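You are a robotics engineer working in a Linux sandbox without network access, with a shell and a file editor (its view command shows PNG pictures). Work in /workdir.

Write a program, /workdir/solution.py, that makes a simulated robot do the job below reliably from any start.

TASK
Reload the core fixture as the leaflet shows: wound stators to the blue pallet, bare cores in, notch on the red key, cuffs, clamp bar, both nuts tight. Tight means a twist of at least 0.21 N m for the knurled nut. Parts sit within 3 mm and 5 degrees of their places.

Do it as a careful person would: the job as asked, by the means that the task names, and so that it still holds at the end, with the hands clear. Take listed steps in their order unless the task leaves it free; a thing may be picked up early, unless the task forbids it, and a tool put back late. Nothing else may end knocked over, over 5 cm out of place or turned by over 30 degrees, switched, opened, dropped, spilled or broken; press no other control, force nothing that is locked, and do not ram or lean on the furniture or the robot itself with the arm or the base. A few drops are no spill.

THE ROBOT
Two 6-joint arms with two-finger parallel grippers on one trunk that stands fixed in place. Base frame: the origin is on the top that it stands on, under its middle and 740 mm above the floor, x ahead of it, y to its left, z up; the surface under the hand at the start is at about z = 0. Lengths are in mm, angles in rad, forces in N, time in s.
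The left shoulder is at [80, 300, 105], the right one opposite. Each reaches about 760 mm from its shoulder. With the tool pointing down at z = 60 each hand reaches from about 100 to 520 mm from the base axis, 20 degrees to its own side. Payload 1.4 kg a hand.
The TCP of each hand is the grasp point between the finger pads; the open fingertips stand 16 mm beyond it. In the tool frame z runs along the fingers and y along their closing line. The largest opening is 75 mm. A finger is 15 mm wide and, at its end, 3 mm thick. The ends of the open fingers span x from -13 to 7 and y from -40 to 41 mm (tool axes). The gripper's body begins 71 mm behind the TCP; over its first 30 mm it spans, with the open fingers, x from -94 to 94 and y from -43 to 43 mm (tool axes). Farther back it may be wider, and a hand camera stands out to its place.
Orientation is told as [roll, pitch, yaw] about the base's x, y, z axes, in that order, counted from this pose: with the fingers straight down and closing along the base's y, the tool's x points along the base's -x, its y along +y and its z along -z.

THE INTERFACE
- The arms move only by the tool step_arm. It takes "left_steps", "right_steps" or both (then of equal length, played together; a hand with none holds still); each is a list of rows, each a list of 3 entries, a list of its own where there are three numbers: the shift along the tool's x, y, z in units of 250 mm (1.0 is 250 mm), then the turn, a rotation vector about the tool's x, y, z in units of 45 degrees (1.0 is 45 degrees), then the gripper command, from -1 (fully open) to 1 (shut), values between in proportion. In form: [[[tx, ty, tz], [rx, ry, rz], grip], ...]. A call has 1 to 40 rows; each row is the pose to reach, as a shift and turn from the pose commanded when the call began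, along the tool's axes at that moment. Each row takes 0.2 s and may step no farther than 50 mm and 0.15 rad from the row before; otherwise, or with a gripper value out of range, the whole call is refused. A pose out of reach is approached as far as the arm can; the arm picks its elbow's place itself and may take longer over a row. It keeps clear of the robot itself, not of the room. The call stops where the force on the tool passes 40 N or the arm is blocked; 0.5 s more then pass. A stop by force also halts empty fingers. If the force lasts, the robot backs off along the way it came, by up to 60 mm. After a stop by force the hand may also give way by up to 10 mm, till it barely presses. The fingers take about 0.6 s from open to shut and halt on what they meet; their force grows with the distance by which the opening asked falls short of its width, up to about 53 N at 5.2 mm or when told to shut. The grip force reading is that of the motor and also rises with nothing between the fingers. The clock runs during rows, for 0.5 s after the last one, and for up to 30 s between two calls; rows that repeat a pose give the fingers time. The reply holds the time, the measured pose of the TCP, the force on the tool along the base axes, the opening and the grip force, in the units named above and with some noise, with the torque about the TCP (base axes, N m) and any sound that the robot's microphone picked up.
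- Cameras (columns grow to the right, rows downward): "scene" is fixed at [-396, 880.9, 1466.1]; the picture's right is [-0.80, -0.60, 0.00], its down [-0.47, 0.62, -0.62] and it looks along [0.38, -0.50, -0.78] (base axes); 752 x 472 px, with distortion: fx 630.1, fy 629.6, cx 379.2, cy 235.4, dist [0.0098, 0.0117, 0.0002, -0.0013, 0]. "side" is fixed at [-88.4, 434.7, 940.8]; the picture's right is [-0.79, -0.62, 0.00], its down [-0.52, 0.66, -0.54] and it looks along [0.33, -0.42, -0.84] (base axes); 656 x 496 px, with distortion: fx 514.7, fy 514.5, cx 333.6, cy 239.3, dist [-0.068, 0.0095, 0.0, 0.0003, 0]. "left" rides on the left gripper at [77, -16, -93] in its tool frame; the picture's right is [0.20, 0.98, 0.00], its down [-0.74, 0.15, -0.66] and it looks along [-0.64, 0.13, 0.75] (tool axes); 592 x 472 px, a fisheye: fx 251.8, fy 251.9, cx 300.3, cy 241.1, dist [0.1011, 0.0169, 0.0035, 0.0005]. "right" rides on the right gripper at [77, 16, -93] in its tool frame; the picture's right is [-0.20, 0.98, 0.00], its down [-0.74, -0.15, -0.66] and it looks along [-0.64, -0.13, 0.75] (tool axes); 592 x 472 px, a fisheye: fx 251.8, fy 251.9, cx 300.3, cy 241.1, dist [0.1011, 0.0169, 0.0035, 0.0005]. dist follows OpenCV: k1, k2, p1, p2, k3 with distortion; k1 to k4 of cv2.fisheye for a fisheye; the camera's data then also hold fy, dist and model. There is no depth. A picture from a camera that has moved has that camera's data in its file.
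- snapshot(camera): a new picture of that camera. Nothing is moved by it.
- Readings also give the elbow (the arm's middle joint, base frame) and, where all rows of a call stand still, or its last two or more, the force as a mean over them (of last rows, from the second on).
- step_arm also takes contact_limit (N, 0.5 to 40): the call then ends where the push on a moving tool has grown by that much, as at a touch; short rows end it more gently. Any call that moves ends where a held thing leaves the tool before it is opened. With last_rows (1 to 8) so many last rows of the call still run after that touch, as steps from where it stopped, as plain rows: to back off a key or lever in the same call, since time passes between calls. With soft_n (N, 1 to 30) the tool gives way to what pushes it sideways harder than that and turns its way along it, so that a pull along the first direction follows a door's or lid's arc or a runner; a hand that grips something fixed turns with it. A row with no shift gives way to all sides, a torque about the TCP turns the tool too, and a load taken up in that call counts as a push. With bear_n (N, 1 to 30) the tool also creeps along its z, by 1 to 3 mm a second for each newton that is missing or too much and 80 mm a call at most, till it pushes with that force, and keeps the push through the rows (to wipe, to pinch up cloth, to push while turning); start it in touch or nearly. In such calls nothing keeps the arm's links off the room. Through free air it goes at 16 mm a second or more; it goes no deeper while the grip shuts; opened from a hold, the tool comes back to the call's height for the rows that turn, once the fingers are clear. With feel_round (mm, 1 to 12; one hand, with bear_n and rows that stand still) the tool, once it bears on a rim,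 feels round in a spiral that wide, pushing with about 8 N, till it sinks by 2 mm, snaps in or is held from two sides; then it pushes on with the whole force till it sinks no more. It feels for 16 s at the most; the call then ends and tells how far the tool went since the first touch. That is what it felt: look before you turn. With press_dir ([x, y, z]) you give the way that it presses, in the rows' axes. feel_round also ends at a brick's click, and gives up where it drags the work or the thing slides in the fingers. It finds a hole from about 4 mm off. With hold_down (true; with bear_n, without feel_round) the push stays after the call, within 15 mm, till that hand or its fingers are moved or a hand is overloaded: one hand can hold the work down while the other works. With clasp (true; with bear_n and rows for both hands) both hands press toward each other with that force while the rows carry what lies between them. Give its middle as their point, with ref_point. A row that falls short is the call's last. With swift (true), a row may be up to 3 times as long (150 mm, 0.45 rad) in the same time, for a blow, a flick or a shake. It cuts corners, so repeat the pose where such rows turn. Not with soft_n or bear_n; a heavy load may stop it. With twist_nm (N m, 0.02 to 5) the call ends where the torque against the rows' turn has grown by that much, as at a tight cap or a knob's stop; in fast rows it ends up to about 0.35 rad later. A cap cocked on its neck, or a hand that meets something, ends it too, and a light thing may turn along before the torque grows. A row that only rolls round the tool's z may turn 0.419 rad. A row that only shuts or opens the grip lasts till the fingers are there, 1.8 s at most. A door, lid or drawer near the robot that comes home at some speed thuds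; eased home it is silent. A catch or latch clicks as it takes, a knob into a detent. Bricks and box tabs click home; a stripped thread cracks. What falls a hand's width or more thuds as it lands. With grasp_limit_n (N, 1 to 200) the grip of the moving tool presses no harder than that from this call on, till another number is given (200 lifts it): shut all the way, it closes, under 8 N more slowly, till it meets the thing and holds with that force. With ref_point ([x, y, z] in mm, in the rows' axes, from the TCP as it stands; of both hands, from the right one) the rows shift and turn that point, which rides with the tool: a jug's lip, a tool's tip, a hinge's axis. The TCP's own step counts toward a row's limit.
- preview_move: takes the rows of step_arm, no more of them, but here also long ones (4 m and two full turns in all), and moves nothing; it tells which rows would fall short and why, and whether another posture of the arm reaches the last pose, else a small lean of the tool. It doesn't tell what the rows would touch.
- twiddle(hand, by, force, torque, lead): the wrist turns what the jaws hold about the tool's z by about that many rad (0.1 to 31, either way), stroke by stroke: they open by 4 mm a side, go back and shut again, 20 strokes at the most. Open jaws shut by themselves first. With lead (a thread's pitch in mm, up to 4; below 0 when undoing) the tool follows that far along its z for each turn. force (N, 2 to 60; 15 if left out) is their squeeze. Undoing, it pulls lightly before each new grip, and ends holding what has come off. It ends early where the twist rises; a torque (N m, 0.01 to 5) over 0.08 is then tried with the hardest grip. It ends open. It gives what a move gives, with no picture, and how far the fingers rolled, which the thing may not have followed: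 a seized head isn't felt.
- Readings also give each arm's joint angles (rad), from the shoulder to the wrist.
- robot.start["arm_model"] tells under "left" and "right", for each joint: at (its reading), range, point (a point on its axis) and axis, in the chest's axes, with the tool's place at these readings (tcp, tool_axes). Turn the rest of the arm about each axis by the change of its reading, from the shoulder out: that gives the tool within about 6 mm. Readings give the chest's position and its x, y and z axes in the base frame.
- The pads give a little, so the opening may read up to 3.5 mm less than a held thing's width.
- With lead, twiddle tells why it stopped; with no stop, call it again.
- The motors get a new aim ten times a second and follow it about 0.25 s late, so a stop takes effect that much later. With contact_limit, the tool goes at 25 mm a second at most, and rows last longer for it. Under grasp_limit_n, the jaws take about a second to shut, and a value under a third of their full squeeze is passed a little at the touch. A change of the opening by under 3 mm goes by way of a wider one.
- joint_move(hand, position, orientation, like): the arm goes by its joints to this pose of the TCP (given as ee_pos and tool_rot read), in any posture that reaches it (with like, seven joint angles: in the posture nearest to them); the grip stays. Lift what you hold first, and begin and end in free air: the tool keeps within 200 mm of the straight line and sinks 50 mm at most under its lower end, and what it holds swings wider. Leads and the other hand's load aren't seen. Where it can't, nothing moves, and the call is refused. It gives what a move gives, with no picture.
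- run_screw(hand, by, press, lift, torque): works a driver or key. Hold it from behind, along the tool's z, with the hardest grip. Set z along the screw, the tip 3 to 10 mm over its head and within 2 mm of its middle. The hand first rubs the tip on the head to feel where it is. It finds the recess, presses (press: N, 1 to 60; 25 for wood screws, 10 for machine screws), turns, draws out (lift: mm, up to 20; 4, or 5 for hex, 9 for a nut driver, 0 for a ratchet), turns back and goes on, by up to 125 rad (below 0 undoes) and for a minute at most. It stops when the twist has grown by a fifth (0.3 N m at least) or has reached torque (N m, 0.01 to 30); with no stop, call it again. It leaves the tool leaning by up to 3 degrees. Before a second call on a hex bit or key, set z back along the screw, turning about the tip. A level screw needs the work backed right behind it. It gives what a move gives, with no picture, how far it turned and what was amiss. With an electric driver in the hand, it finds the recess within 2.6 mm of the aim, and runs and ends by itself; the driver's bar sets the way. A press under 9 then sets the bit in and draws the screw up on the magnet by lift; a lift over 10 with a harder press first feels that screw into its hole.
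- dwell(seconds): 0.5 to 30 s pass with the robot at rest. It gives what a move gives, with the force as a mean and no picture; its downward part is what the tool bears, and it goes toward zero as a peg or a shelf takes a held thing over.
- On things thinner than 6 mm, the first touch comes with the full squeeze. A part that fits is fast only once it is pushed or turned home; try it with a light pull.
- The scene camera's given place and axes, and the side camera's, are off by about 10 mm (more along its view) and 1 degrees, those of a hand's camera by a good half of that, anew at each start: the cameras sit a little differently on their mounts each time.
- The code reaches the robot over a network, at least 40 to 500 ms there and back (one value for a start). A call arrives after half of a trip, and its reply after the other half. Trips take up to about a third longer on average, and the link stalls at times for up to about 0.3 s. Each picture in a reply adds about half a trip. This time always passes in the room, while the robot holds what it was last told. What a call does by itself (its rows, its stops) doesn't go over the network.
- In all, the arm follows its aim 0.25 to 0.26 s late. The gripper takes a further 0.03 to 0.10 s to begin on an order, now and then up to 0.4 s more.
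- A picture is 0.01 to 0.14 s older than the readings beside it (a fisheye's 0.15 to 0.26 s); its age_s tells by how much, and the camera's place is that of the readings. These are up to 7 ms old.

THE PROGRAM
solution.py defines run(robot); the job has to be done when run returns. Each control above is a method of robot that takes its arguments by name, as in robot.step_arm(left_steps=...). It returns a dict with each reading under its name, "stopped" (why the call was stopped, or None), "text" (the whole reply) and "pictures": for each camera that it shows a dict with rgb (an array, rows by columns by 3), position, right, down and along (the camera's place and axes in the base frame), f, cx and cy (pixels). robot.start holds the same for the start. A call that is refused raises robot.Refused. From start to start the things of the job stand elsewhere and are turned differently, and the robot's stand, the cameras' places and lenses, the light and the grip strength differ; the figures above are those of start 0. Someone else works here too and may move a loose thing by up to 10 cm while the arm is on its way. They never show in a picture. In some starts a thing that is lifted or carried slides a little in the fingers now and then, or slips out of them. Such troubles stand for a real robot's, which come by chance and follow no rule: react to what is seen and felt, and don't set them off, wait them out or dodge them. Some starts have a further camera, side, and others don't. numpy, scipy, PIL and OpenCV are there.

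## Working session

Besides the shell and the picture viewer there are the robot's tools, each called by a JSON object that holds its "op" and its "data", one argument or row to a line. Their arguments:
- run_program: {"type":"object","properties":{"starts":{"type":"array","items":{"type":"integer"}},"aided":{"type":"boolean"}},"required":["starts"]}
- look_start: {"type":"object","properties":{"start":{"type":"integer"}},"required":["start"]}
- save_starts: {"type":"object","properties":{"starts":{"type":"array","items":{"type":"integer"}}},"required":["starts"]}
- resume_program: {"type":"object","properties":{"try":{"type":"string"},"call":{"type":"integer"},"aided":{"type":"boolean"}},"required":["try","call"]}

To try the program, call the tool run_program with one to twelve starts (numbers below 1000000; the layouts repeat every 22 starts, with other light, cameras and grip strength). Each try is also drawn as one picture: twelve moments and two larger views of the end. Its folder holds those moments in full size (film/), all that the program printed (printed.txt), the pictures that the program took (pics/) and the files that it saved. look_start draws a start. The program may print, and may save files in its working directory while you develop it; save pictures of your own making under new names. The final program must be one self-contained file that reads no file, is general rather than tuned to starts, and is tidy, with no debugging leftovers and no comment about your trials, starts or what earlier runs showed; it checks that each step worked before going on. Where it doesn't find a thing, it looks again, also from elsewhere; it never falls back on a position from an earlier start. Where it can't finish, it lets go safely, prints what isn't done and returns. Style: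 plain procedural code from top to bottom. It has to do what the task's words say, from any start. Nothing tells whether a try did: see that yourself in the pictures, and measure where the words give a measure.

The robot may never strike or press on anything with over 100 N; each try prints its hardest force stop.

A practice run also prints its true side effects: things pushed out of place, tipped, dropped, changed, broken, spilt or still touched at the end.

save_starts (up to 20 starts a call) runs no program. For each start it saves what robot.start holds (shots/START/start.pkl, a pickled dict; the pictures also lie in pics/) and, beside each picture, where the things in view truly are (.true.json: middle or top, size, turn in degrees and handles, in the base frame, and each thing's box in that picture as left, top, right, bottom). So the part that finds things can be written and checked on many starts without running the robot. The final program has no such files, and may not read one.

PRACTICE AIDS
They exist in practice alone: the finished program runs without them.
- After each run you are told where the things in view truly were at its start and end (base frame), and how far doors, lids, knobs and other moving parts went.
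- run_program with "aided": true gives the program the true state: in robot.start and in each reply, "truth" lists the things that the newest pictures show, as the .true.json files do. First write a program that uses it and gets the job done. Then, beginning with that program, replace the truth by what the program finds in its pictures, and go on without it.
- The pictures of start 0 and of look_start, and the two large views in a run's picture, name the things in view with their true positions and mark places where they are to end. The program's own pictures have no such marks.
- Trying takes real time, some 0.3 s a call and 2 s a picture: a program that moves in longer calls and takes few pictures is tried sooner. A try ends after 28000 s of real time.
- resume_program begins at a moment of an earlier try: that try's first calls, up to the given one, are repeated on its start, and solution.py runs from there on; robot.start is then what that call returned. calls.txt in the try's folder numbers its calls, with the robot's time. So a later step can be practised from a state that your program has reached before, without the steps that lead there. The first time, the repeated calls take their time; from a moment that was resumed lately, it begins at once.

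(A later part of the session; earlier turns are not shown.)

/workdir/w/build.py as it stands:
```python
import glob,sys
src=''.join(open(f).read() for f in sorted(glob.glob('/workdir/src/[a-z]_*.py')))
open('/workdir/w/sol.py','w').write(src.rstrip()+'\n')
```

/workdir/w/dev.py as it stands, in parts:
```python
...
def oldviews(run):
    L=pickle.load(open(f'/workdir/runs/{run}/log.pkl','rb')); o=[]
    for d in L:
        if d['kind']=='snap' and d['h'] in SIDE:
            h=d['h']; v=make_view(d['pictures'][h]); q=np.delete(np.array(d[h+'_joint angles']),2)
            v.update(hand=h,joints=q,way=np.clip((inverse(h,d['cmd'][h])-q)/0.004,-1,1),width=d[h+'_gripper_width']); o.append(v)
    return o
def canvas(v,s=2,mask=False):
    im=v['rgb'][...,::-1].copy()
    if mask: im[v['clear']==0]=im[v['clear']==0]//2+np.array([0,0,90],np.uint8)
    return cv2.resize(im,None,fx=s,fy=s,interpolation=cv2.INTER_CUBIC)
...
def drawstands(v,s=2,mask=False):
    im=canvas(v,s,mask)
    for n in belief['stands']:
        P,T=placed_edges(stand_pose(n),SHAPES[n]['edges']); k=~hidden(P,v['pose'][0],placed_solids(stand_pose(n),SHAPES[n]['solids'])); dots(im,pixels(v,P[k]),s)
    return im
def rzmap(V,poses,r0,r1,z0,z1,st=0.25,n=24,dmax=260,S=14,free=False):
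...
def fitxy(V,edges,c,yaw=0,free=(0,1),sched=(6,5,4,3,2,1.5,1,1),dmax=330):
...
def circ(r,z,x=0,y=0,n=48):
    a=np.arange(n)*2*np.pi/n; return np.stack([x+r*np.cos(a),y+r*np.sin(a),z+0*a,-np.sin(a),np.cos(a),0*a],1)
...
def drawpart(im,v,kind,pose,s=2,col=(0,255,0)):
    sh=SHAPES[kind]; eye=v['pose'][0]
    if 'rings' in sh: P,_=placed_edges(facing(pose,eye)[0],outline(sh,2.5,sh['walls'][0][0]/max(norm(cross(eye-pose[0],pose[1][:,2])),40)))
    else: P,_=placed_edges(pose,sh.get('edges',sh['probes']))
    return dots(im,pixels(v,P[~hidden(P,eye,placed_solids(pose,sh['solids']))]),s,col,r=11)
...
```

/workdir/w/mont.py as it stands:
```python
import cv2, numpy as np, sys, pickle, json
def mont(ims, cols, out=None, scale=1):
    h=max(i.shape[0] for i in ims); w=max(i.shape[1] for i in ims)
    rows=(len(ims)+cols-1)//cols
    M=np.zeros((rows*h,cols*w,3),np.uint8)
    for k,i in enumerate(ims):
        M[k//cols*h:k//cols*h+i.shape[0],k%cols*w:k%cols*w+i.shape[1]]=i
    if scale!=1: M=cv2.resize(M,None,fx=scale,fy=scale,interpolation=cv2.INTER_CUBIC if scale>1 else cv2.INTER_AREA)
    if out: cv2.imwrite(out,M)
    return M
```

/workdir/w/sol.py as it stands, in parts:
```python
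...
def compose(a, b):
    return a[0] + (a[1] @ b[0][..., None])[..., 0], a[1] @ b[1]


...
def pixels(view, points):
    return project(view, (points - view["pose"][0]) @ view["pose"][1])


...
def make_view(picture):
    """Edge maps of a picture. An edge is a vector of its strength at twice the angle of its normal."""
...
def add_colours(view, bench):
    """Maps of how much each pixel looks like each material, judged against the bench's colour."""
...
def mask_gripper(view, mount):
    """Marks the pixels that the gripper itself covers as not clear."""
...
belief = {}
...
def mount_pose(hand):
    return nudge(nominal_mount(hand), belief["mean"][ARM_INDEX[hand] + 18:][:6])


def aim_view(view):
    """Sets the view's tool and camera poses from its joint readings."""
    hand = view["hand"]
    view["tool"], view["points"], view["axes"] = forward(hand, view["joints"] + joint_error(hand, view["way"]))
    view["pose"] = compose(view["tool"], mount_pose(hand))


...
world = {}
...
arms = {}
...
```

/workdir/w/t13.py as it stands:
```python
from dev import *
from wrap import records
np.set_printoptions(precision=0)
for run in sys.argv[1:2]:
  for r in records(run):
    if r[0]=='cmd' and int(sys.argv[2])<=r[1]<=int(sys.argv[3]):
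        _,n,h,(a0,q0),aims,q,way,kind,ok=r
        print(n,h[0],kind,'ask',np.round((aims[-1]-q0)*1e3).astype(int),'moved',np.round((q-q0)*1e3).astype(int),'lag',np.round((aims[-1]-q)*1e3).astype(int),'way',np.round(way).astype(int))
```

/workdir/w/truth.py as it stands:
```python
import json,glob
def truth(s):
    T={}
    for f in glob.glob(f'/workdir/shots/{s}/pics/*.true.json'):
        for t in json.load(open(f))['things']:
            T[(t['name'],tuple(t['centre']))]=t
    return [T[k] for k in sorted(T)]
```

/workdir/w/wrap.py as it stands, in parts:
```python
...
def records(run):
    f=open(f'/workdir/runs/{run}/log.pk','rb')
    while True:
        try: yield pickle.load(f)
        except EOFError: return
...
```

```bash
cd /workdir/w; cat >> dev.py <<'E'
from wrap import records
def runviews(run,want=None):
    """views of a logged run by call number, with state and fits"""
    pics={}; V={}
    for r in records(run):
        if r[0]=='call' and r[2]=='snapshot' and (want is None or r[1] in want): pics[r[1]]=list(r[4]['pictures'].values())[0]
        if r[0]=='map': room=r[3]['world'].get('room')
        if r[0]=='look' and r[1] in pics:
            v=make_view(pics.pop(r[1])); v.update(r[3],state=r[4],fits=[],n=r[1]); belief.update(r[4]['belief']); aim_view(v); v['mount']=mount_pose(v['hand']); mask_gripper(v,v['mount']); add_colours(v,r[4]['world'][v['hand']]); V[r[1]]=v
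        if r[0]=='fit' and r[1] in V: V[r[1]]['fits'].append(r[2:])
    return V
def use(v): belief.update(v['state']['belief']); world.update(v['state']['world']); arms.update(v['state']['arms'])
def shot(v,s=3,half=100,over=True,stands=True,at=None,gain=1):
    use(v); im=drawstands(v,s) if over and stands else canvas(v,s); c=np.array([296,236.])
    for kind,pose,score,held in v['fits']:
        if held: pose=compose(v['tool'],pose)
        c=pixels(v,pose[0])
        if over: drawpart(im,v,kind,pose,s,(255,0,255))
    if at is not None: c=pixels(v,at)
    x,y=np.clip(c,half,[592-half,472-half]).astype(int); im=im[(y-half)*s:(y+half)*s,(x-half)*s:(x+half)*s].copy()
    if gain!=1: im=(255*(im/255.)**(1/gain)).astype(np.uint8)
    cv2.putText(im,str(v['n']),(5,20),0,.7,(0,255,255),2); return im
E
cat > t14.py <<'E'
from dev import *
N=[int(a) for a in sys.argv[2:]]; V=runviews(sys.argv[1],N)
mont([shot(V[n],3,90,o,gain=1.3) for o in (False,True) for n in N],len(N),'a.png')
E
python t14.py 012_start0 59 68 88
```

```text
(no output)
```

View /workdir/w/a.png

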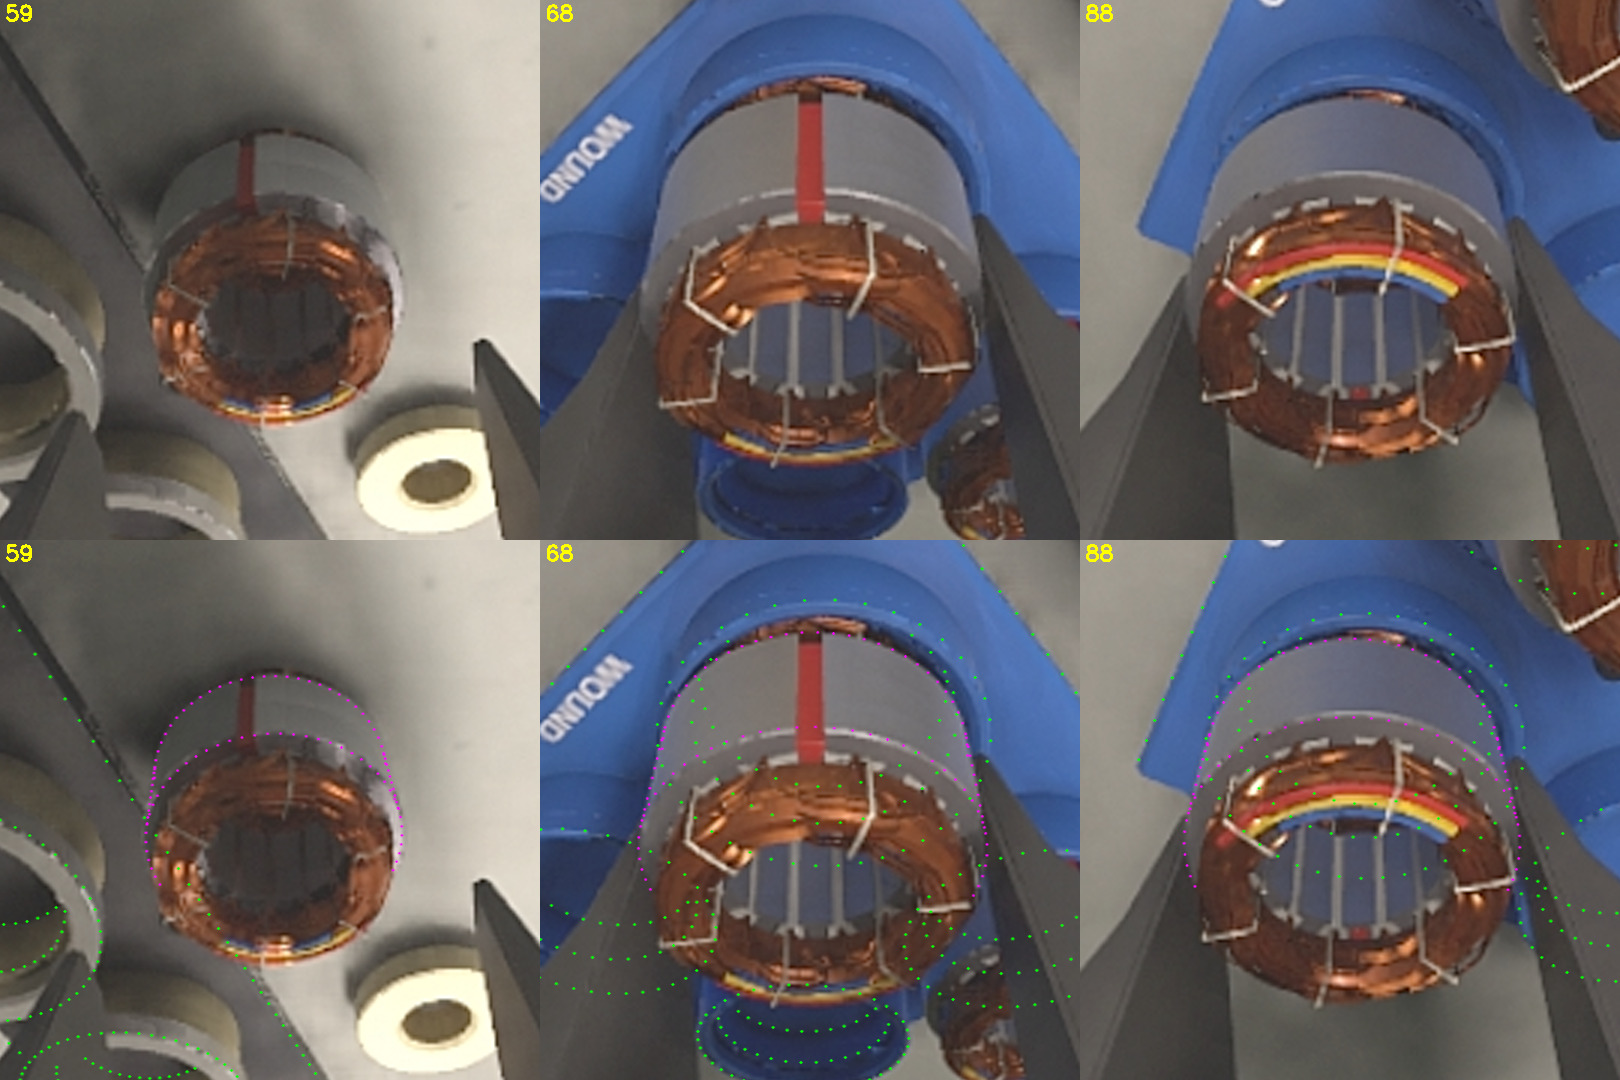

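```bash
cd /workdir/w; grep -E "plan (cuff|bar|nut)|hold|find|width" ../runs/012_start0/trace.txt | awk -F'[][]' '$2>183' | cut -c1-170; python t14.py 012_start0 129 161 173
```

```text
[186]  find True s0.51 d [-0.1  1.5  0. ] r [ 1.8 -0.6 -0. ] t2 loc[121.  73.   3.]
[186] plan cuff [143.4 -10.1   8.4] t2 y-15 right c-4 seat ('cuff', 1) th0.0 
[189]  width 50.4
[192]  hold False s0.11 d [0. 0. 0.] r [0. 0. 0.] loc[272. 192.   3.] now [ 0.8 -1.1 40. ] r[ 0.  -0.  -0.1]
[194]  hold False s0.10 d [0. 0. 0.] r [0. 0. 0.] loc[269. 188.   2.] now [-1.8 -1.8 14.2] r[-0.1  0.5 -0.1]
[204]  find True s0.68 d [-3.6  4.9  1.6] r [-10.1 -11.4   0.7] t15 loc[374. 267.   2.]
[204] plan cuff [ 338.3 -201.9    8. ] t0 y-15 right c4 seat ('cuff', 2) th0.1 
[206]  find True s0.78 d [ 0.7  0.3 -1.6] r [-0.6 -1.4  0. ] t1 loc[228. 171.   1.]
[206] plan cuff [ 339.1 -201.6    6.3] t1 y-15 right c-0 seat ('cuff', 2) th0.0 
[208]  find True s0.80 d [-0.3  0.1  0.1] r [-0.3  0.4 -0. ] t1 loc[231. 172.   1.]
[208] plan cuff [ 338.7 -201.5    6.4] t1 y-15 right c-0 seat ('cuff', 2) th0.0 
[211]  width 50.5
[214]  hold False s0.15 d [0. 0. 0.] r [0. 0. 0.] loc[156. 107.   4.] now [-3.1 -1.6 33.4] r[-0.7  0.7  0.3]
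[216]  hold False s0.10 d [0. 0. 0.] r [0. 0. 0.] loc[142.  93.   1.] now [-2.  -0.1 11.9] r[-0.   0.4  0.3]
[223]  find True s0.51 d [ 0.1 -0.3  0.7] r [ 0.7 -0.7  0. ] t1 loc[204. 146.   3.]
[223] plan cuff [325.9 -26.5   7.8] t0 y-100 right c5 seat ('cuff', 0) th0.0 
[225]  find True s0.76 d [ 0.3  0.5 -0.9] r [-1.3 -0.5 -0. ] t1 loc[321. 204.   1.]
[225] plan cuff [326.2 -26.    6.9] t1 y-100 right c-0 seat ('cuff', 0) th0.0 
[228]  width 50.9
[231]  hold True s0.87 d [ 2.1 -0.3 -0.5] r [ 0.1  0.2 -0. ] loc[260. 183.   2.] now [-1.3  1.7 41.3] r[ 0.5 -0.1 -0.4]
[233]  hold True s0.87 d [ 2.  -0.3 -0.5] r [ 0.1  0.2 -0. ] loc[216. 140.   1.] now [-0.6 -0.8 10.9] r[-0.4  0.5  0.4]
[239]  find True s0.61 d [-0.   6.1 -8.3] r [-2.9 -2.2  0. ] t4 loc[284. 205.   1.]
[239] plan cuff [318.1  52.6   8.2] t0 y-64 left c5 seat ('cuff', 3) th0.0 
[242]  find True s0.76 d [ 0.4  0.7 -0.9] r [-0.5 -0.8 -0. ] t1 loc[164. 134.   2.]
[242] plan cuff [318.5  53.3   7.3] t1 y-64 left c1 seat ('cuff', 3) th0.0 
[245]  width 50.7
[248]  hold True s0.74 d [0.1 0.4 0.2] r [-0.5 -0.1 -0. ] loc[177. 106.   1.] now [ 0.3  0.3 36.3] r[-0.1  0.1  0.1]
[250]  hold True s0.76 d [0.1 0.4 0.1] r [-0.5 -0.3 -0. ] loc[148.  97.   1.] now [-0.2  0.4 12.1] r[-0.2  0.  -0.2]
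[256]  find True s0.78 d [ 0.4 -1.6  0.5] r [-2.   0.5 -0. ] t2 loc[309. 184.   1.]
[256] plan bar [423.2 -87.2  -0.5] t0 y2 right c1 seat ('bar', 0) th0.1 
[259]  find True s0.88 d [0.9 0.5 0.9] r [ 0.4  0.2 -0.2] t0 loc[41. 28.  0.]
[259] plan bar [424.1 -86.8   0.4] t0 y2 right c-3 seat ('bar', 0) th0.1 
[263]  width 21.1
[266]  hold True s0.82 d [ 1.  -0.2  1.2] r [ 0.1  0.1 -0.3] loc[288. 170.   4.] now [ 0.8 -3.4 45.6] r[-0.9  0.5  0.4]
[268]  hold True s0.83 d [ 1.  -0.2  1.2] r [ 0.1  0.1 -0.3] loc[279. 157.   1.] now [ 0.9 -2.1 21. ] r[-0.7  0.3 -0.2]
[278]  find True s0.81 d [ 0.4 -0.4 10.9] r [-3.3 -0.8 -0.5] t3 loc[298. 166.   1.]
[278] plan nut [ 505.6 -355.7    8.4] t0 y150 right c5 seat ('nut', 1) th0.0 
[280]  find True s0.74 d [ 1.2  2.5 -4.6] r [ 0.1  4.5 -0.1] t4 loc[228. 148.   4.]
[280] plan nut [ 506.8 -353.2    3.8] t4 y149 right c4 seat ('nut', 1) th0.0 
[282]  find True s0.75 d [-0.1  1.3 -3.7] r [ 2.5  0.2 -0.2] t5 loc[218. 142.   1.]
[282] plan nut [ 506.7 -351.9    0.1] t5 y149 right cinf seat ('nut', 1) th1.2 
[282] plan nut [ 182.7 -290.     9.2] t0 y150 right c8 seat ('nut', 0) th0.0 
[284]  find True s0.62 d [-0.4  3.8 -4.8] r [-2.   0.5  0. ] t2 loc[149.  61.   3.]
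[284] plan nut [ 182.3 -286.2    4.4] t2 y150 right c15 seat ('nut', 0) th0.0 
[286]  find True s0.59 d [-0.5  0.8 -0.3] r [ 0.   3.  -0.1] t4 loc[147.  59.   1.]
[286] plan nut [ 181.8 -285.4    4.1] t4 y149 right c13 seat ('nut', 0) th0.0 
[289] plan nut [ 181.8 -285.4    4.1] t4 y149 right c17 seat ('nut', 0) th0.0 
[292]  find True s0.62 d [-1.5 -1.9 -1.3] r [-1.5  1.7  0. ] t6 loc[234.  96.   3.]
[292] plan nut [ 180.3 -287.3    2.8] t6 y149 right c17 seat ('nut', 0) th0.0 
[295] plan nut [ 180.3 -287.3    2.8] t6 y149 right c22 seat ('nut', 0) th0.0 
[298]  find True s0.62 d [ 0.6 -0.2  0.4] r [ 0.7 -2.3  0.1] t4 loc[266. 156.   5.]
[298] plan nut [ 180.9 -287.5    3.3] t4 y149 right c15 seat ('nut', 0) th0.0 
[301] plan nut [ 180.9 -287.5    3.3] t4 y149 right c20 seat ('nut', 0) th0.0 
[304]  find True s0.64 d [ 0.4  0.1 -0.2] r [-0.2 -5.9  0.2] t4 loc[143.  67.   1.]
[304] plan nut [ 181.3 -287.4    3.1] t4 y150 right c22 seat ('nut', 0) th0.0 
[306]  find True s0.84 d [ 5.5 -1.   0.6] r [0.7 0.6 0. ] t3 loc[267. 136.   2.]
[306] plan nut [ 186.8 -288.4    3.7] t3 y150 right c22 seat ('nut', 0) th0.0 
[308]  find True s0.72 d [-5.9  1.5 -2.5] r [2.6 2.  0.1] t1 loc[260. 131.   1.]
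[308] plan nut [ 180.9 -286.8    1.2] t1 y150 right c14 seat ('nut', 0) th0.0 
[311]  find True s0.69 d [-0.6  0.5 -1.7] r [-1.1  1.3 -0. ] t1 loc[254. 131.   5.]
[311] plan nut [ 506.7 -351.9    0.1] t5 y149 right cinf seat ('nut', 0) th1.2 
[311] plan nut [ 506.7 -351.9    0.1] t5 y149 right cinf seat ('nut', 0) th1.2 
[311] plan nut [ 506.7 -351.9    0.1] t5 y149 right cinf seat ('nut', 0) th1.2 
```

View /workdir/w/a.png

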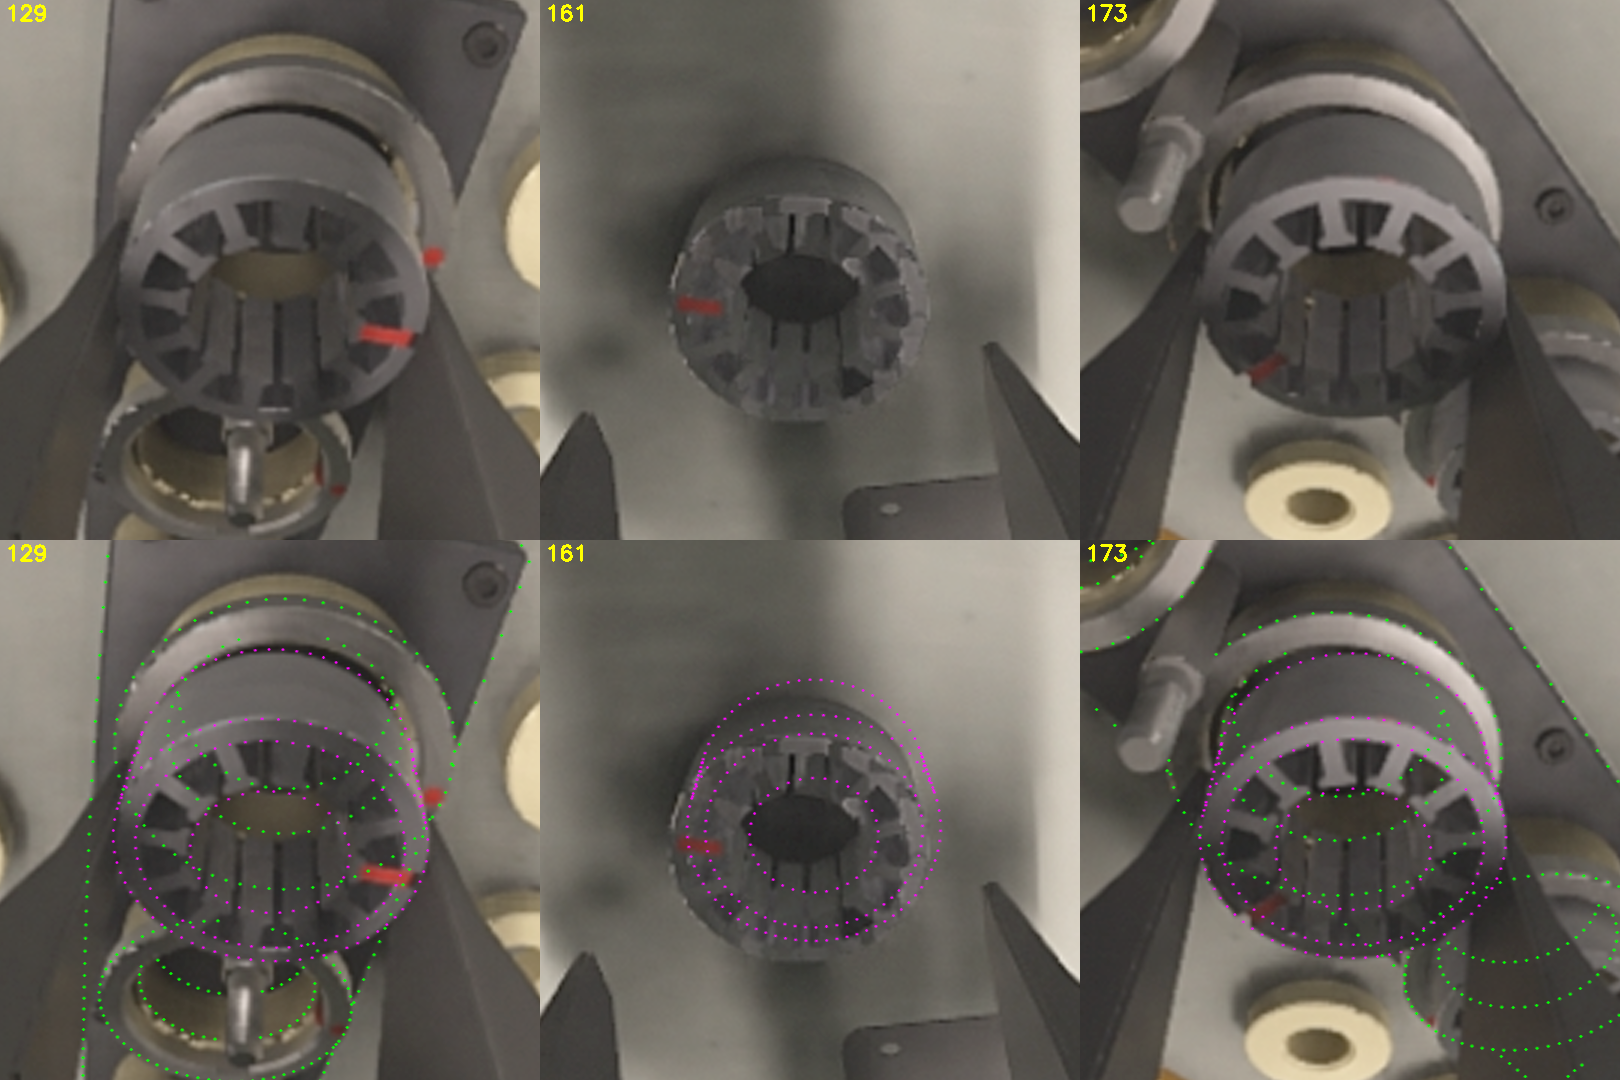

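```bash
cd /workdir/w; cat > t14b.py <<'E'
from dev import *
V=runviews('012_start0',[194,233,256,268,280,306])
mont([shot(V[194],4,66,False),shot(V[233],4,66,True,False),shot(V[256],4,66,True,False),shot(V[268],2,132,True,False),shot(V[280],8,33,False),shot(V[306],8,33,False)],3,'a.png')
E
python t14b.py
```

```text
(no output)
```

View /workdir/w/a.png

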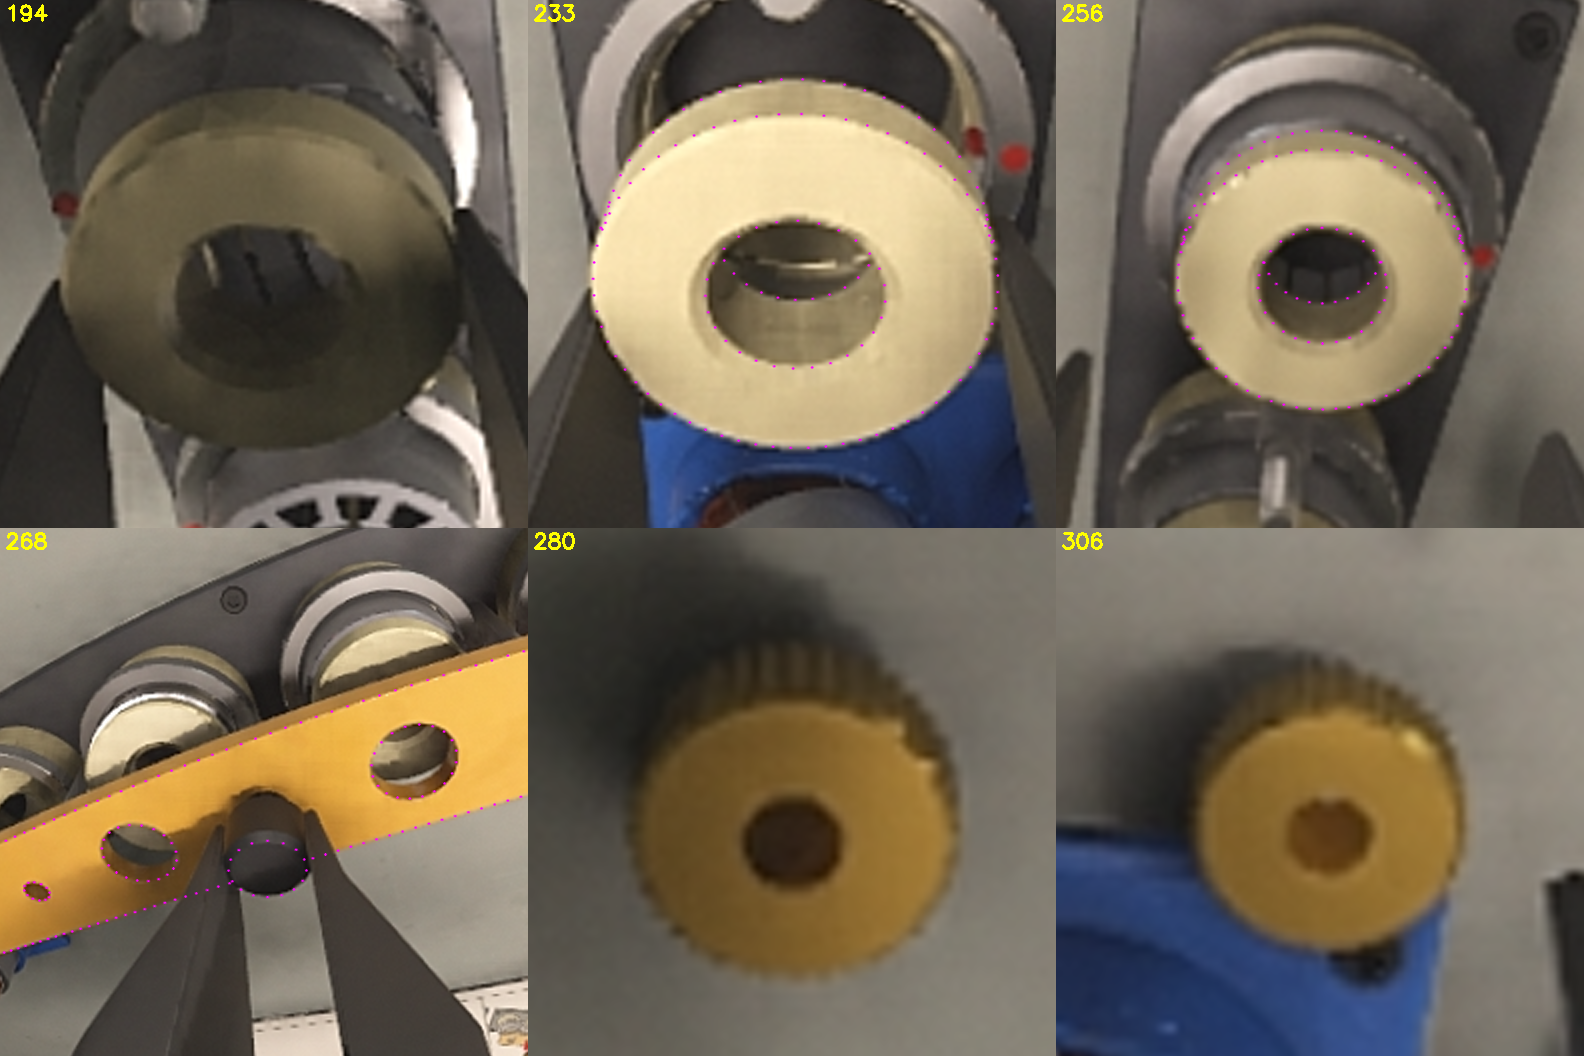

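```bash
cd /workdir/w; cat > t15.py <<'E'
from dev import *
V=[v for run in ('012_start0','012_start21') for v in runviews(run).values() if v['fits']]
def group(kind,held,minscore=.5): return [v for v in V if v['fits'][0][0]==kind and v['fits'][0][3]==held and v['fits'][0][2]>minscore]
def fpose(v):
    k,p,s,h=v['fits'][0]; return compose(v['tool'],p) if h else p
# nuts: level at z=9
N=group('nut',False); P=[]
for v in N:
    p=fpose(v); eye=v['pose'][0]; top=p[0]+9*p[1][:,2]; c=eye+(top-eye)*(18-eye[2])/(top[2]-eye[2])
    pose,q=fitxy([v],np.vstack([circ(13,9),circ(4.1,9,n=20)]),[c[0],c[1],9],sched=(3,2,1.5,1,1)); P.append(pose)
ims=[rzmap(N,P,0,18,-14,14,free=True,S=20)]
for kind,box_ in (('cuff',(6,30,-14,14)),('stator',(10,34,-28,28))):
    G=group(kind,True)
    for v in G: v['clear']=v['lit']
    ims.append(rzmap(G,[fpose(v) for v in G],*box_,free=True,S=20 if kind=='cuff' else 14)); print(kind,len(G))
print(len(N)); mont(ims,3,'a.png')
E
python t15.py
```

```text
cuff 6
stator 12
14
```

View /workdir/w/a.png

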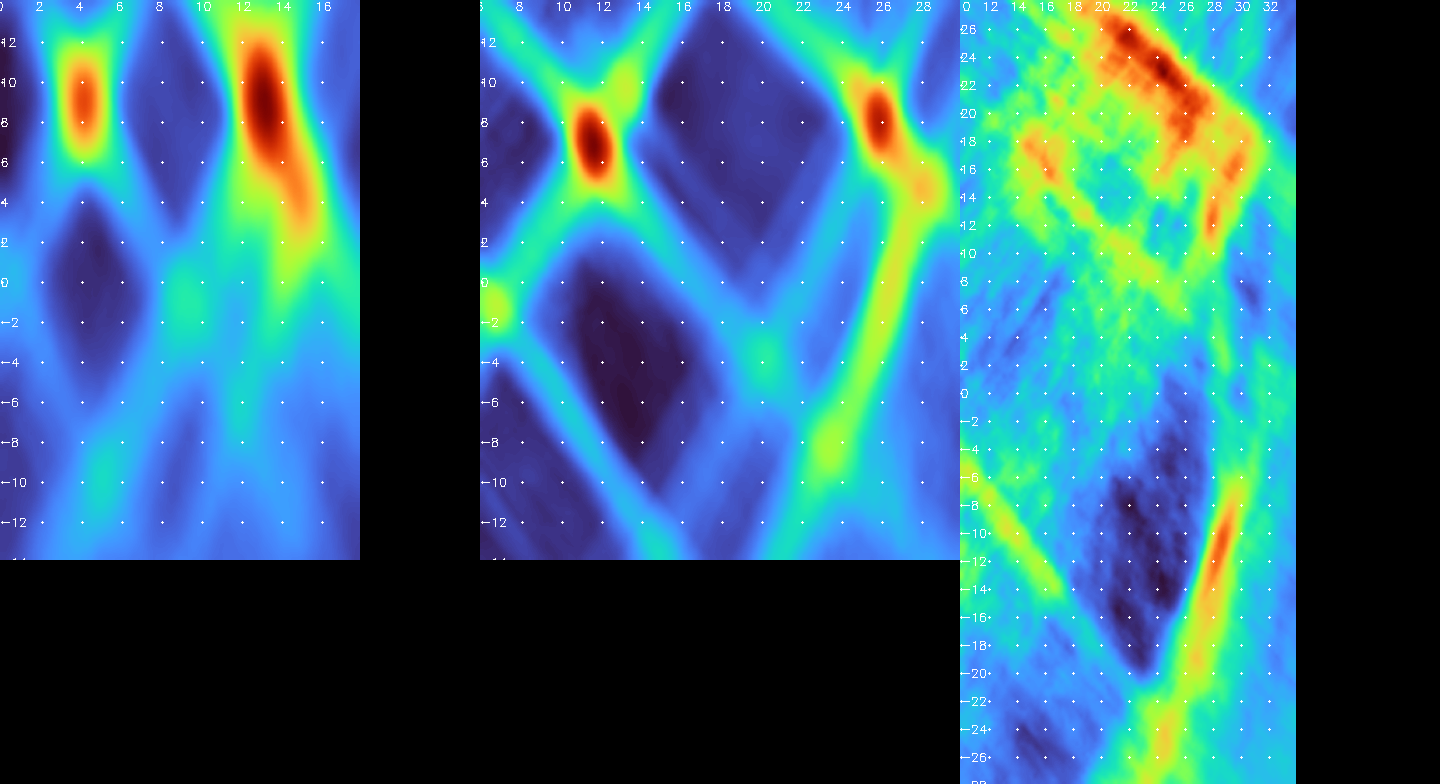

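```bash
cd /workdir/w; cat >> dev.py <<'E'
def surveyviews(run):
    if run<'011': return oldviews(run)
    pics=[]
    for r in records(run):
        if r[0]=='call' and r[2]=='snapshot': pics.append(list(r[4]['pictures'].values())[0])
        if r[0]=='map': return [dict(make_view(p),**m) for p,m in zip(pics,r[2])]
E
head -1 ../runs/012_start21/trace.txt; grep -E "plan|find|FAIL|STOP|step_arm" ../runs/012_start21/trace.txt | cut -c1-130 | head -42; grep -B12 -A3 "^\[[0-9]*\]  find" ../runs/012_start21/trace.txt | grep -E "move" | tail -0; awk -F'[][]' '$2>280' ../runs/012_start21/trace.txt | cut -c1-150 | head -24
```

```text
[40] map True 111s stator[153. -23.  25.]0.60; stator[ 314. -348.   26.]0.51; stator[438.  82.  23.]0.44; core[246.  93.  15.]0.59; core[326. -54.  11.]0.56; core[ 68. 151.  10.]0.47; cuff[ 339. -137.    9.]0.81; cuff[ 337. -224.    8.]0.78; cuff[ 366. -268.    8.]0.76; cuff[ 120. -120.    7.]0.72; bar[ 424. -138.   -1.]0.89; nut[ 179. -330.   10.]0.64; nut[ 408. -420.    9.]0.51
[40] plan stator [153.  -22.8  24.7] t0 y-15 right c2 seat ('stator', 3) th0.2 
[42]  find True s0.48 d [-1.1  1.6 -0.4] r [ -0.   -0.  -66.9] t0 loc[196. 110.   3.]
[42] plan stator [152.  -21.3  24.3] t0 y-82 right c-2 seat ('stator', 3) th0.1 
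[44]  find True s0.35 d [-0.7 -0.8  0.7] r [-1.   0.3  0. ] t1 loc[228. 136.   3.]
[44] plan stator [151.3 -22.   25. ] t1 y-82 right c-3 seat ('stator', 3) th0.1 
[62]  find True s0.62 d [-1.   1.9  2.9] r [ 0.7  2.2 -0. ] t2 loc[353. 176.   1.]
[62] plan stator [ 314.2 -347.9   25.8] t0 y-64 right c4 seat ('stator', 2) th0.1 
[64]  find True s0.48 d [ 0.6  1.5 -1.7] r [-2.7 -0.2  0. ] t3 loc[704. 438.   9.]
[64] plan stator [ 314.8 -346.4   24.1] t3 y-64 right c-0 seat ('stator', 2) th0.1 
[82]  find True s0.82 d [-3.5  4.2 10.7] r [-19.2  -4.   48.8] t19 loc[236.  95.   1.]
[82] plan stator [438.4  81.6  22.7] t0 y-148 right c7 seat ('stator', 0) th0.4 
[84]  find True s0.73 d [0.2 3.6 3.8] r [-1.3  0.1 -0. ] t1 loc[0. 0. 0.]
[84] plan stator [438.6  85.3  26.4] t1 y-148 right c3 seat ('stator', 0) th0.4 
[104]  find True s0.65 d [-9.6  0.4  9.4] r [-43.9  -8.5 173. ] t29 loc[225.  77.   2.]
[104] plan core [246.   93.1  15.1] t0 y9 right c6 seat ('core', 1) th0.0 
[106]  find True s0.35 d [-0.8  0.2  3. ] r [1.4 1.7 1.2] t2 loc[58. 24.  1.]
[106] plan core [245.2  93.3  18.2] t2 y11 right c1 seat ('core', 1) th0.0 
[125]  find True s0.58 d [ 0.5  0.1 -0.3] r [ 0.1 -2.4 -0.7] t2 loc[355. 234.   2.]
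[125] plan core [325.6 -53.6  11. ] t0 y-151 right c6 seat ('core', 3) th0.0 
[127]  find True s0.45 d [-1.5  1.3  1.1] r [0.3 0.3 0.2] t0 loc[580. 356.   8.]
[127] plan core [324.1 -52.4  12.1] t0 y-151 right c2 seat ('core', 3) th0.0 
[143]  find True s0.51 d [ 0.5 -0.2  0.1] r [ 0.  -2.   0.1] t2 loc[252. 163.   2.]
[143] plan core [ 68.  151.    9.7] t0 y121 right c6 seat ('core', 0) th0.0 
[145]  find True s0.49 d [1.5 3.4 7.2] r [ 0.9  0.9 -0.1] t1 loc[191.  73.   2.]
[145] plan core [ 69.4 154.4  16.9] t1 y120 right c2 seat ('core', 0) th0.0 
[148] PICK FAILED
[148] plan core [ 69.4 154.4  16.9] t1 y120 right c7 seat ('core', 0) th0.1 
[151]  find True s0.55 d [-1.5 -2.6  0. ] r [-0.4  0.1  0.3] t1 loc[291. 117.   2.]
[151] plan core [ 67.9 151.8  16.9] t1 y121 right c1 seat ('core', 0) th0.1 
[154] PICK FAILED
[154] plan core [ 67.9 151.8  16.9] t1 y121 right c6 seat ('core', 0) th0.0 
[157]  find True s0.47 d [ 0.1  1.4 -0.5] r [-0.9 -0.3  0.1] t1 loc[216.  78.   3.]
[157] plan core [ 67.9 153.3  16.4] t1 y121 right c2 seat ('core', 0) th0.0 
[160] PICK FAILED
[160] plan core [ 67.9 153.3  16.4] t1 y121 right c7 seat ('core', 2) th0.0 
[163]  find True s0.44 d [-1.2 -2.   0.5] r [ 0.2 -0.8  0.5] t0 loc[0. 0. 0.]
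[163] plan core [ 66.7 151.3  16.9] t0 y121 right c1 seat ('core', 2) th0.0 
[166] PICK FAILED
[166] plan core [ 66.7 151.3  16.9] t0 y121 right c6 seat ('core', 2) th0.0 
[169]  find True s0.50 d [-0.2 -0.1 -0. ] r [ 1.1 -0.  -0.3] t1 loc[0. 0. 0.]
[169] plan core [ 66.5 151.2  16.8] t1 y121 right c1 seat ('core', 2) th0.0 
[172] PICK FAILED
[281]    move [ 0.8 -1.2  4.9] r[-1.4  0.7  0.1] F [-1.2 -1.4  0.5] w50.7
[282]    move [ 0.4  1.1 -0.3] r[ 0.3 -0.1  0.3] F [2.9 3.9 2.7] w50.7
[285]  find True s0.36 d [ 0.2  1.2 -1.7] r [ 3.2 -0.4 -0. ] t3 loc[240. 151.   2.]
[285] plan cuff [ 337.1 -224.2    8.4] t0 y-82 right c5 seat ('cuff', 1) th0.1 
[287]  find True s0.67 d [-0.7  4.2 -3.5] r [ 1.1 -0.7  0. ] t1 loc[291. 179.   5.]
[287] plan cuff [ 336.4 -220.     4.9] t1 y-82 right c1 seat ('cuff', 1) th0.1 
[289]  shut at [ 0.3 -1.6 -1.4]
[290]  width 50.6
[292]    move [-0.2 -1.3 40.4] r[-0.1 -0.3 -0. ] F [2.4 0.3 2. ] w50.6
[293]  hold False s0.02 d [0. 0. 0.] r [0. 0. 0.] loc[288. 193.   3.] now [-2.1 -2.6 40.5] r[-0.3 -0.  -0.3]
[294]    move [-0.9 -0.6 10.4] r[-0.5  0.3 -0.1] F [-0.7 -0.6  1.8] w50.6
[295]  hold False s0.01 d [0. 0. 0.] r [0. 0. 0.] loc[279. 185.   3.] now [-0.3  0.3 10.7] r[-0.4  0.1  0.1]
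[296]    move [ 0.7  0.1 10.6] r[-0.5  0.1 -0. ] F [ 0.2  0.  -0.7] w50.6
[297]    move [-1.1 -0.4  4. ] r[-1.5  2.   0.1] F [-1.4  0.2  0.9] w50.6
[298]    move [ 0.1  1.3 -0.6] r[ 0.3 -0.3  0.1] F [1.9 1.2 3.6] w50.6
[301]  find True s0.52 d [ 0.5  0.3 -0.6] r [ 1.2 -0.6 -0. ] t1 loc[350. 232.   1.]
[301] plan cuff [ 366.2 -268.2    8. ] t0 y-64 right c5 seat ('cuff', 0) th0.0 
[303]  find True s0.78 d [-1.7  2.  -1.1] r [-1.4 -1.4 -0. ] t2 loc[235.  86.   3.]
[303] plan cuff [ 364.5 -266.2    6.8] t2 y-64 right c0 seat ('cuff', 0) th0.0 
[305]  shut at [-1.5 -0.1 -0.2]
[306]  width 50.9
[308]    move [-0.8  0.1 39.9] r[ 0.  -0.3  0. ] F [ 2.1 -0.1  1.8] w50.9
[309]  hold True s0.82 d [-0.8 -0.1 -0.4] r [-1.   0.1 -0. ] loc[281. 185.   4.] now [ 0.3  0.1 41.3] r[ 0.4 -1.7 -0.3]
[310]    move [-0.4 -1.3 10. ] r[-0.2  0.6 -0.2] F [-0.2 -0.8  1.8] w50.9
```

```bash
cd /workdir/w; awk -F'[][]' '$2>145 && $2<=154' ../runs/012_start21/trace.txt | cut -c1-250;  awk -F'[][]' '$2>312' ../runs/012_start21/trace.txt | cut -c1-150 | head -24; python t13.py 012_start21 146 148; cat > t14b.py <<'E'
from dev import *
V=runviews('012_start21',[44,106,145,295,104,82])
mont([shot(V[n],3,88,True) for n in (44,106,145,295,104,82)],3,'a.png')
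E
python t14b.py
```

```text
[148] PICK FAILED
[148] plan core [ 69.4 154.4  16.9] t1 y120 right c7 seat ('core', 0) th0.1 
[151]  find True s0.55 d [-1.5 -2.6  0. ] r [-0.4  0.1  0.3] t1 loc[291. 117.   2.]
[151] plan core [ 67.9 151.8  16.9] t1 y121 right c1 seat ('core', 0) th0.1 
[154] PICK FAILED
[154] plan core [ 67.9 151.8  16.9] t1 y121 right c6 seat ('core', 0) th0.0 
[313]    move [ 1.2 -0.4 11.3] r[ 0.1 -0.1 -0.4] F [ 1.  -0.6  0. ] w50.9
[314]    move [ 1.  -0.7 11.3] r[ 0.1  0.  -0.3] F [ 0.8 -1.   0.2] w50.9
[315]    move [ 1.  -0.7 11.3] r[ 0.1  0.  -0.3] F [ 0.4 -0.7 -0.1] w50.9
[316]    move [-1.3 -0.2  3.9] r[ 0.8  2.6 -0.4] F [-0.1  0.3 -0.3] w50.9
[317]    move [-0.7  0.4 -2. ] r[ 0.1 -0.2 -0.1] F [ 1.7 -0.3  1.2] w50.9
[320]  find True s0.78 d [ -1.9  -0.4 -28.4] r [  0.7  21.  -50.9] t20 loc[300. 193.   2.]
[320] plan cuff [ 119.9 -120.5    7.2] t0 y4 right c5 seat ('cuff', 2) th0.0 
[322]  find False s0.31 d [0. 0. 0.] r [0. 0. 0.] t0 loc[188. 116.   1.]
[322] plan bar [ 423.6 -138.5   -1.3] t1 y-1 right c1 seat ('bar', 0) th0.1 
[324]  find True s0.90 d [-0.2  3.2  1.9] r [ 0.8 -0.5  0.6] t1 loc[0. 0. 0.]
[324] plan bar [ 423.4 -135.3    0.6] t1 y-0 right c-3 seat ('bar', 0) th0.1 
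[326]  shut at [-0.7 -0.3 -0. ]
[327]  width 21.4
[329]    move [-1.5 -1.7 48.5] r[-0.5  0.1  0.2] F [ 3.2  0.7 -1. ] w21.4
[330]  hold True s0.84 d [ 2.6 -0.  -0.2] r [0.1 0.9 0.5] loc[362. 179.   1.] now [-4.3 -3.3 48. ] r[-0.9  1.  -0.4]
[331]    move [-0.6 -0.8 22. ] r[-0.3 -0.1 -0.1] F [ 2.6  1.4 -1. ] w21.4
[332]  hold True s0.84 d [ 2.7 -0.  -0.2] r [0.1 0.9 0.5] loc[320. 167.   2.] now [ 0.1 -0.8 22.6] r[-0.2 -0.3 -0.1]
[333]    move [ 1.  -0.5 22.2] r[-0.2 -0.4 -0.2] F [ 0.4 -0.4 -3. ] w21.4
[334]    move [ 0.2  0.4 22.2] r[ 0.1 -0.1 -0.2] F [-0.2 -1.1 -3.3] w21.4
[335]    move [-0.9 -0.6 13.7] r[-1.3  1.8 -0.2] F [-0.3 -1.1 -1.6] w21.4
[336]    move [-0.9 -0.3  1.3] r[ 0.  -0.2  0. ] F [3.3 1.2 3.4] w21.4
[339]  find True s0.89 d [-0.   0.4  1.2] r [-0.  -0.2 -0.1] t0 loc[331. 171.   1.]
[339] plan nut [ 408.4 -420.2    9.2] t0 y142 right c5 seat ('nut', 0) th0.0 
[341]  find True s0.59 d [ 2.2  4.4 -5.2] r [ 0.5  2.9 -0. ] t3 loc[382. 152.   5.]
146 r None ask [  6  47 -32 -31 -39  68] moved [ 0  2 -3  2  1  4] lag [  6  45 -29 -34 -41  63] way [ 1  1 -1 -1 -1  1]
147 r None ask [   6   45  166 -200  -41   64] moved [ 0  1 -1  0  0  0] lag [   6   45  167 -201  -41   64] way [ 1  1  1 -1 -1  1]
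148 r None ask [   4 -135   16  -12  -12   11] moved [  4 -84 -18  12  -2  15] lag [  0 -51  34 -24 -10  -4] way [ 1 -1  1 -1 -1  1]
```

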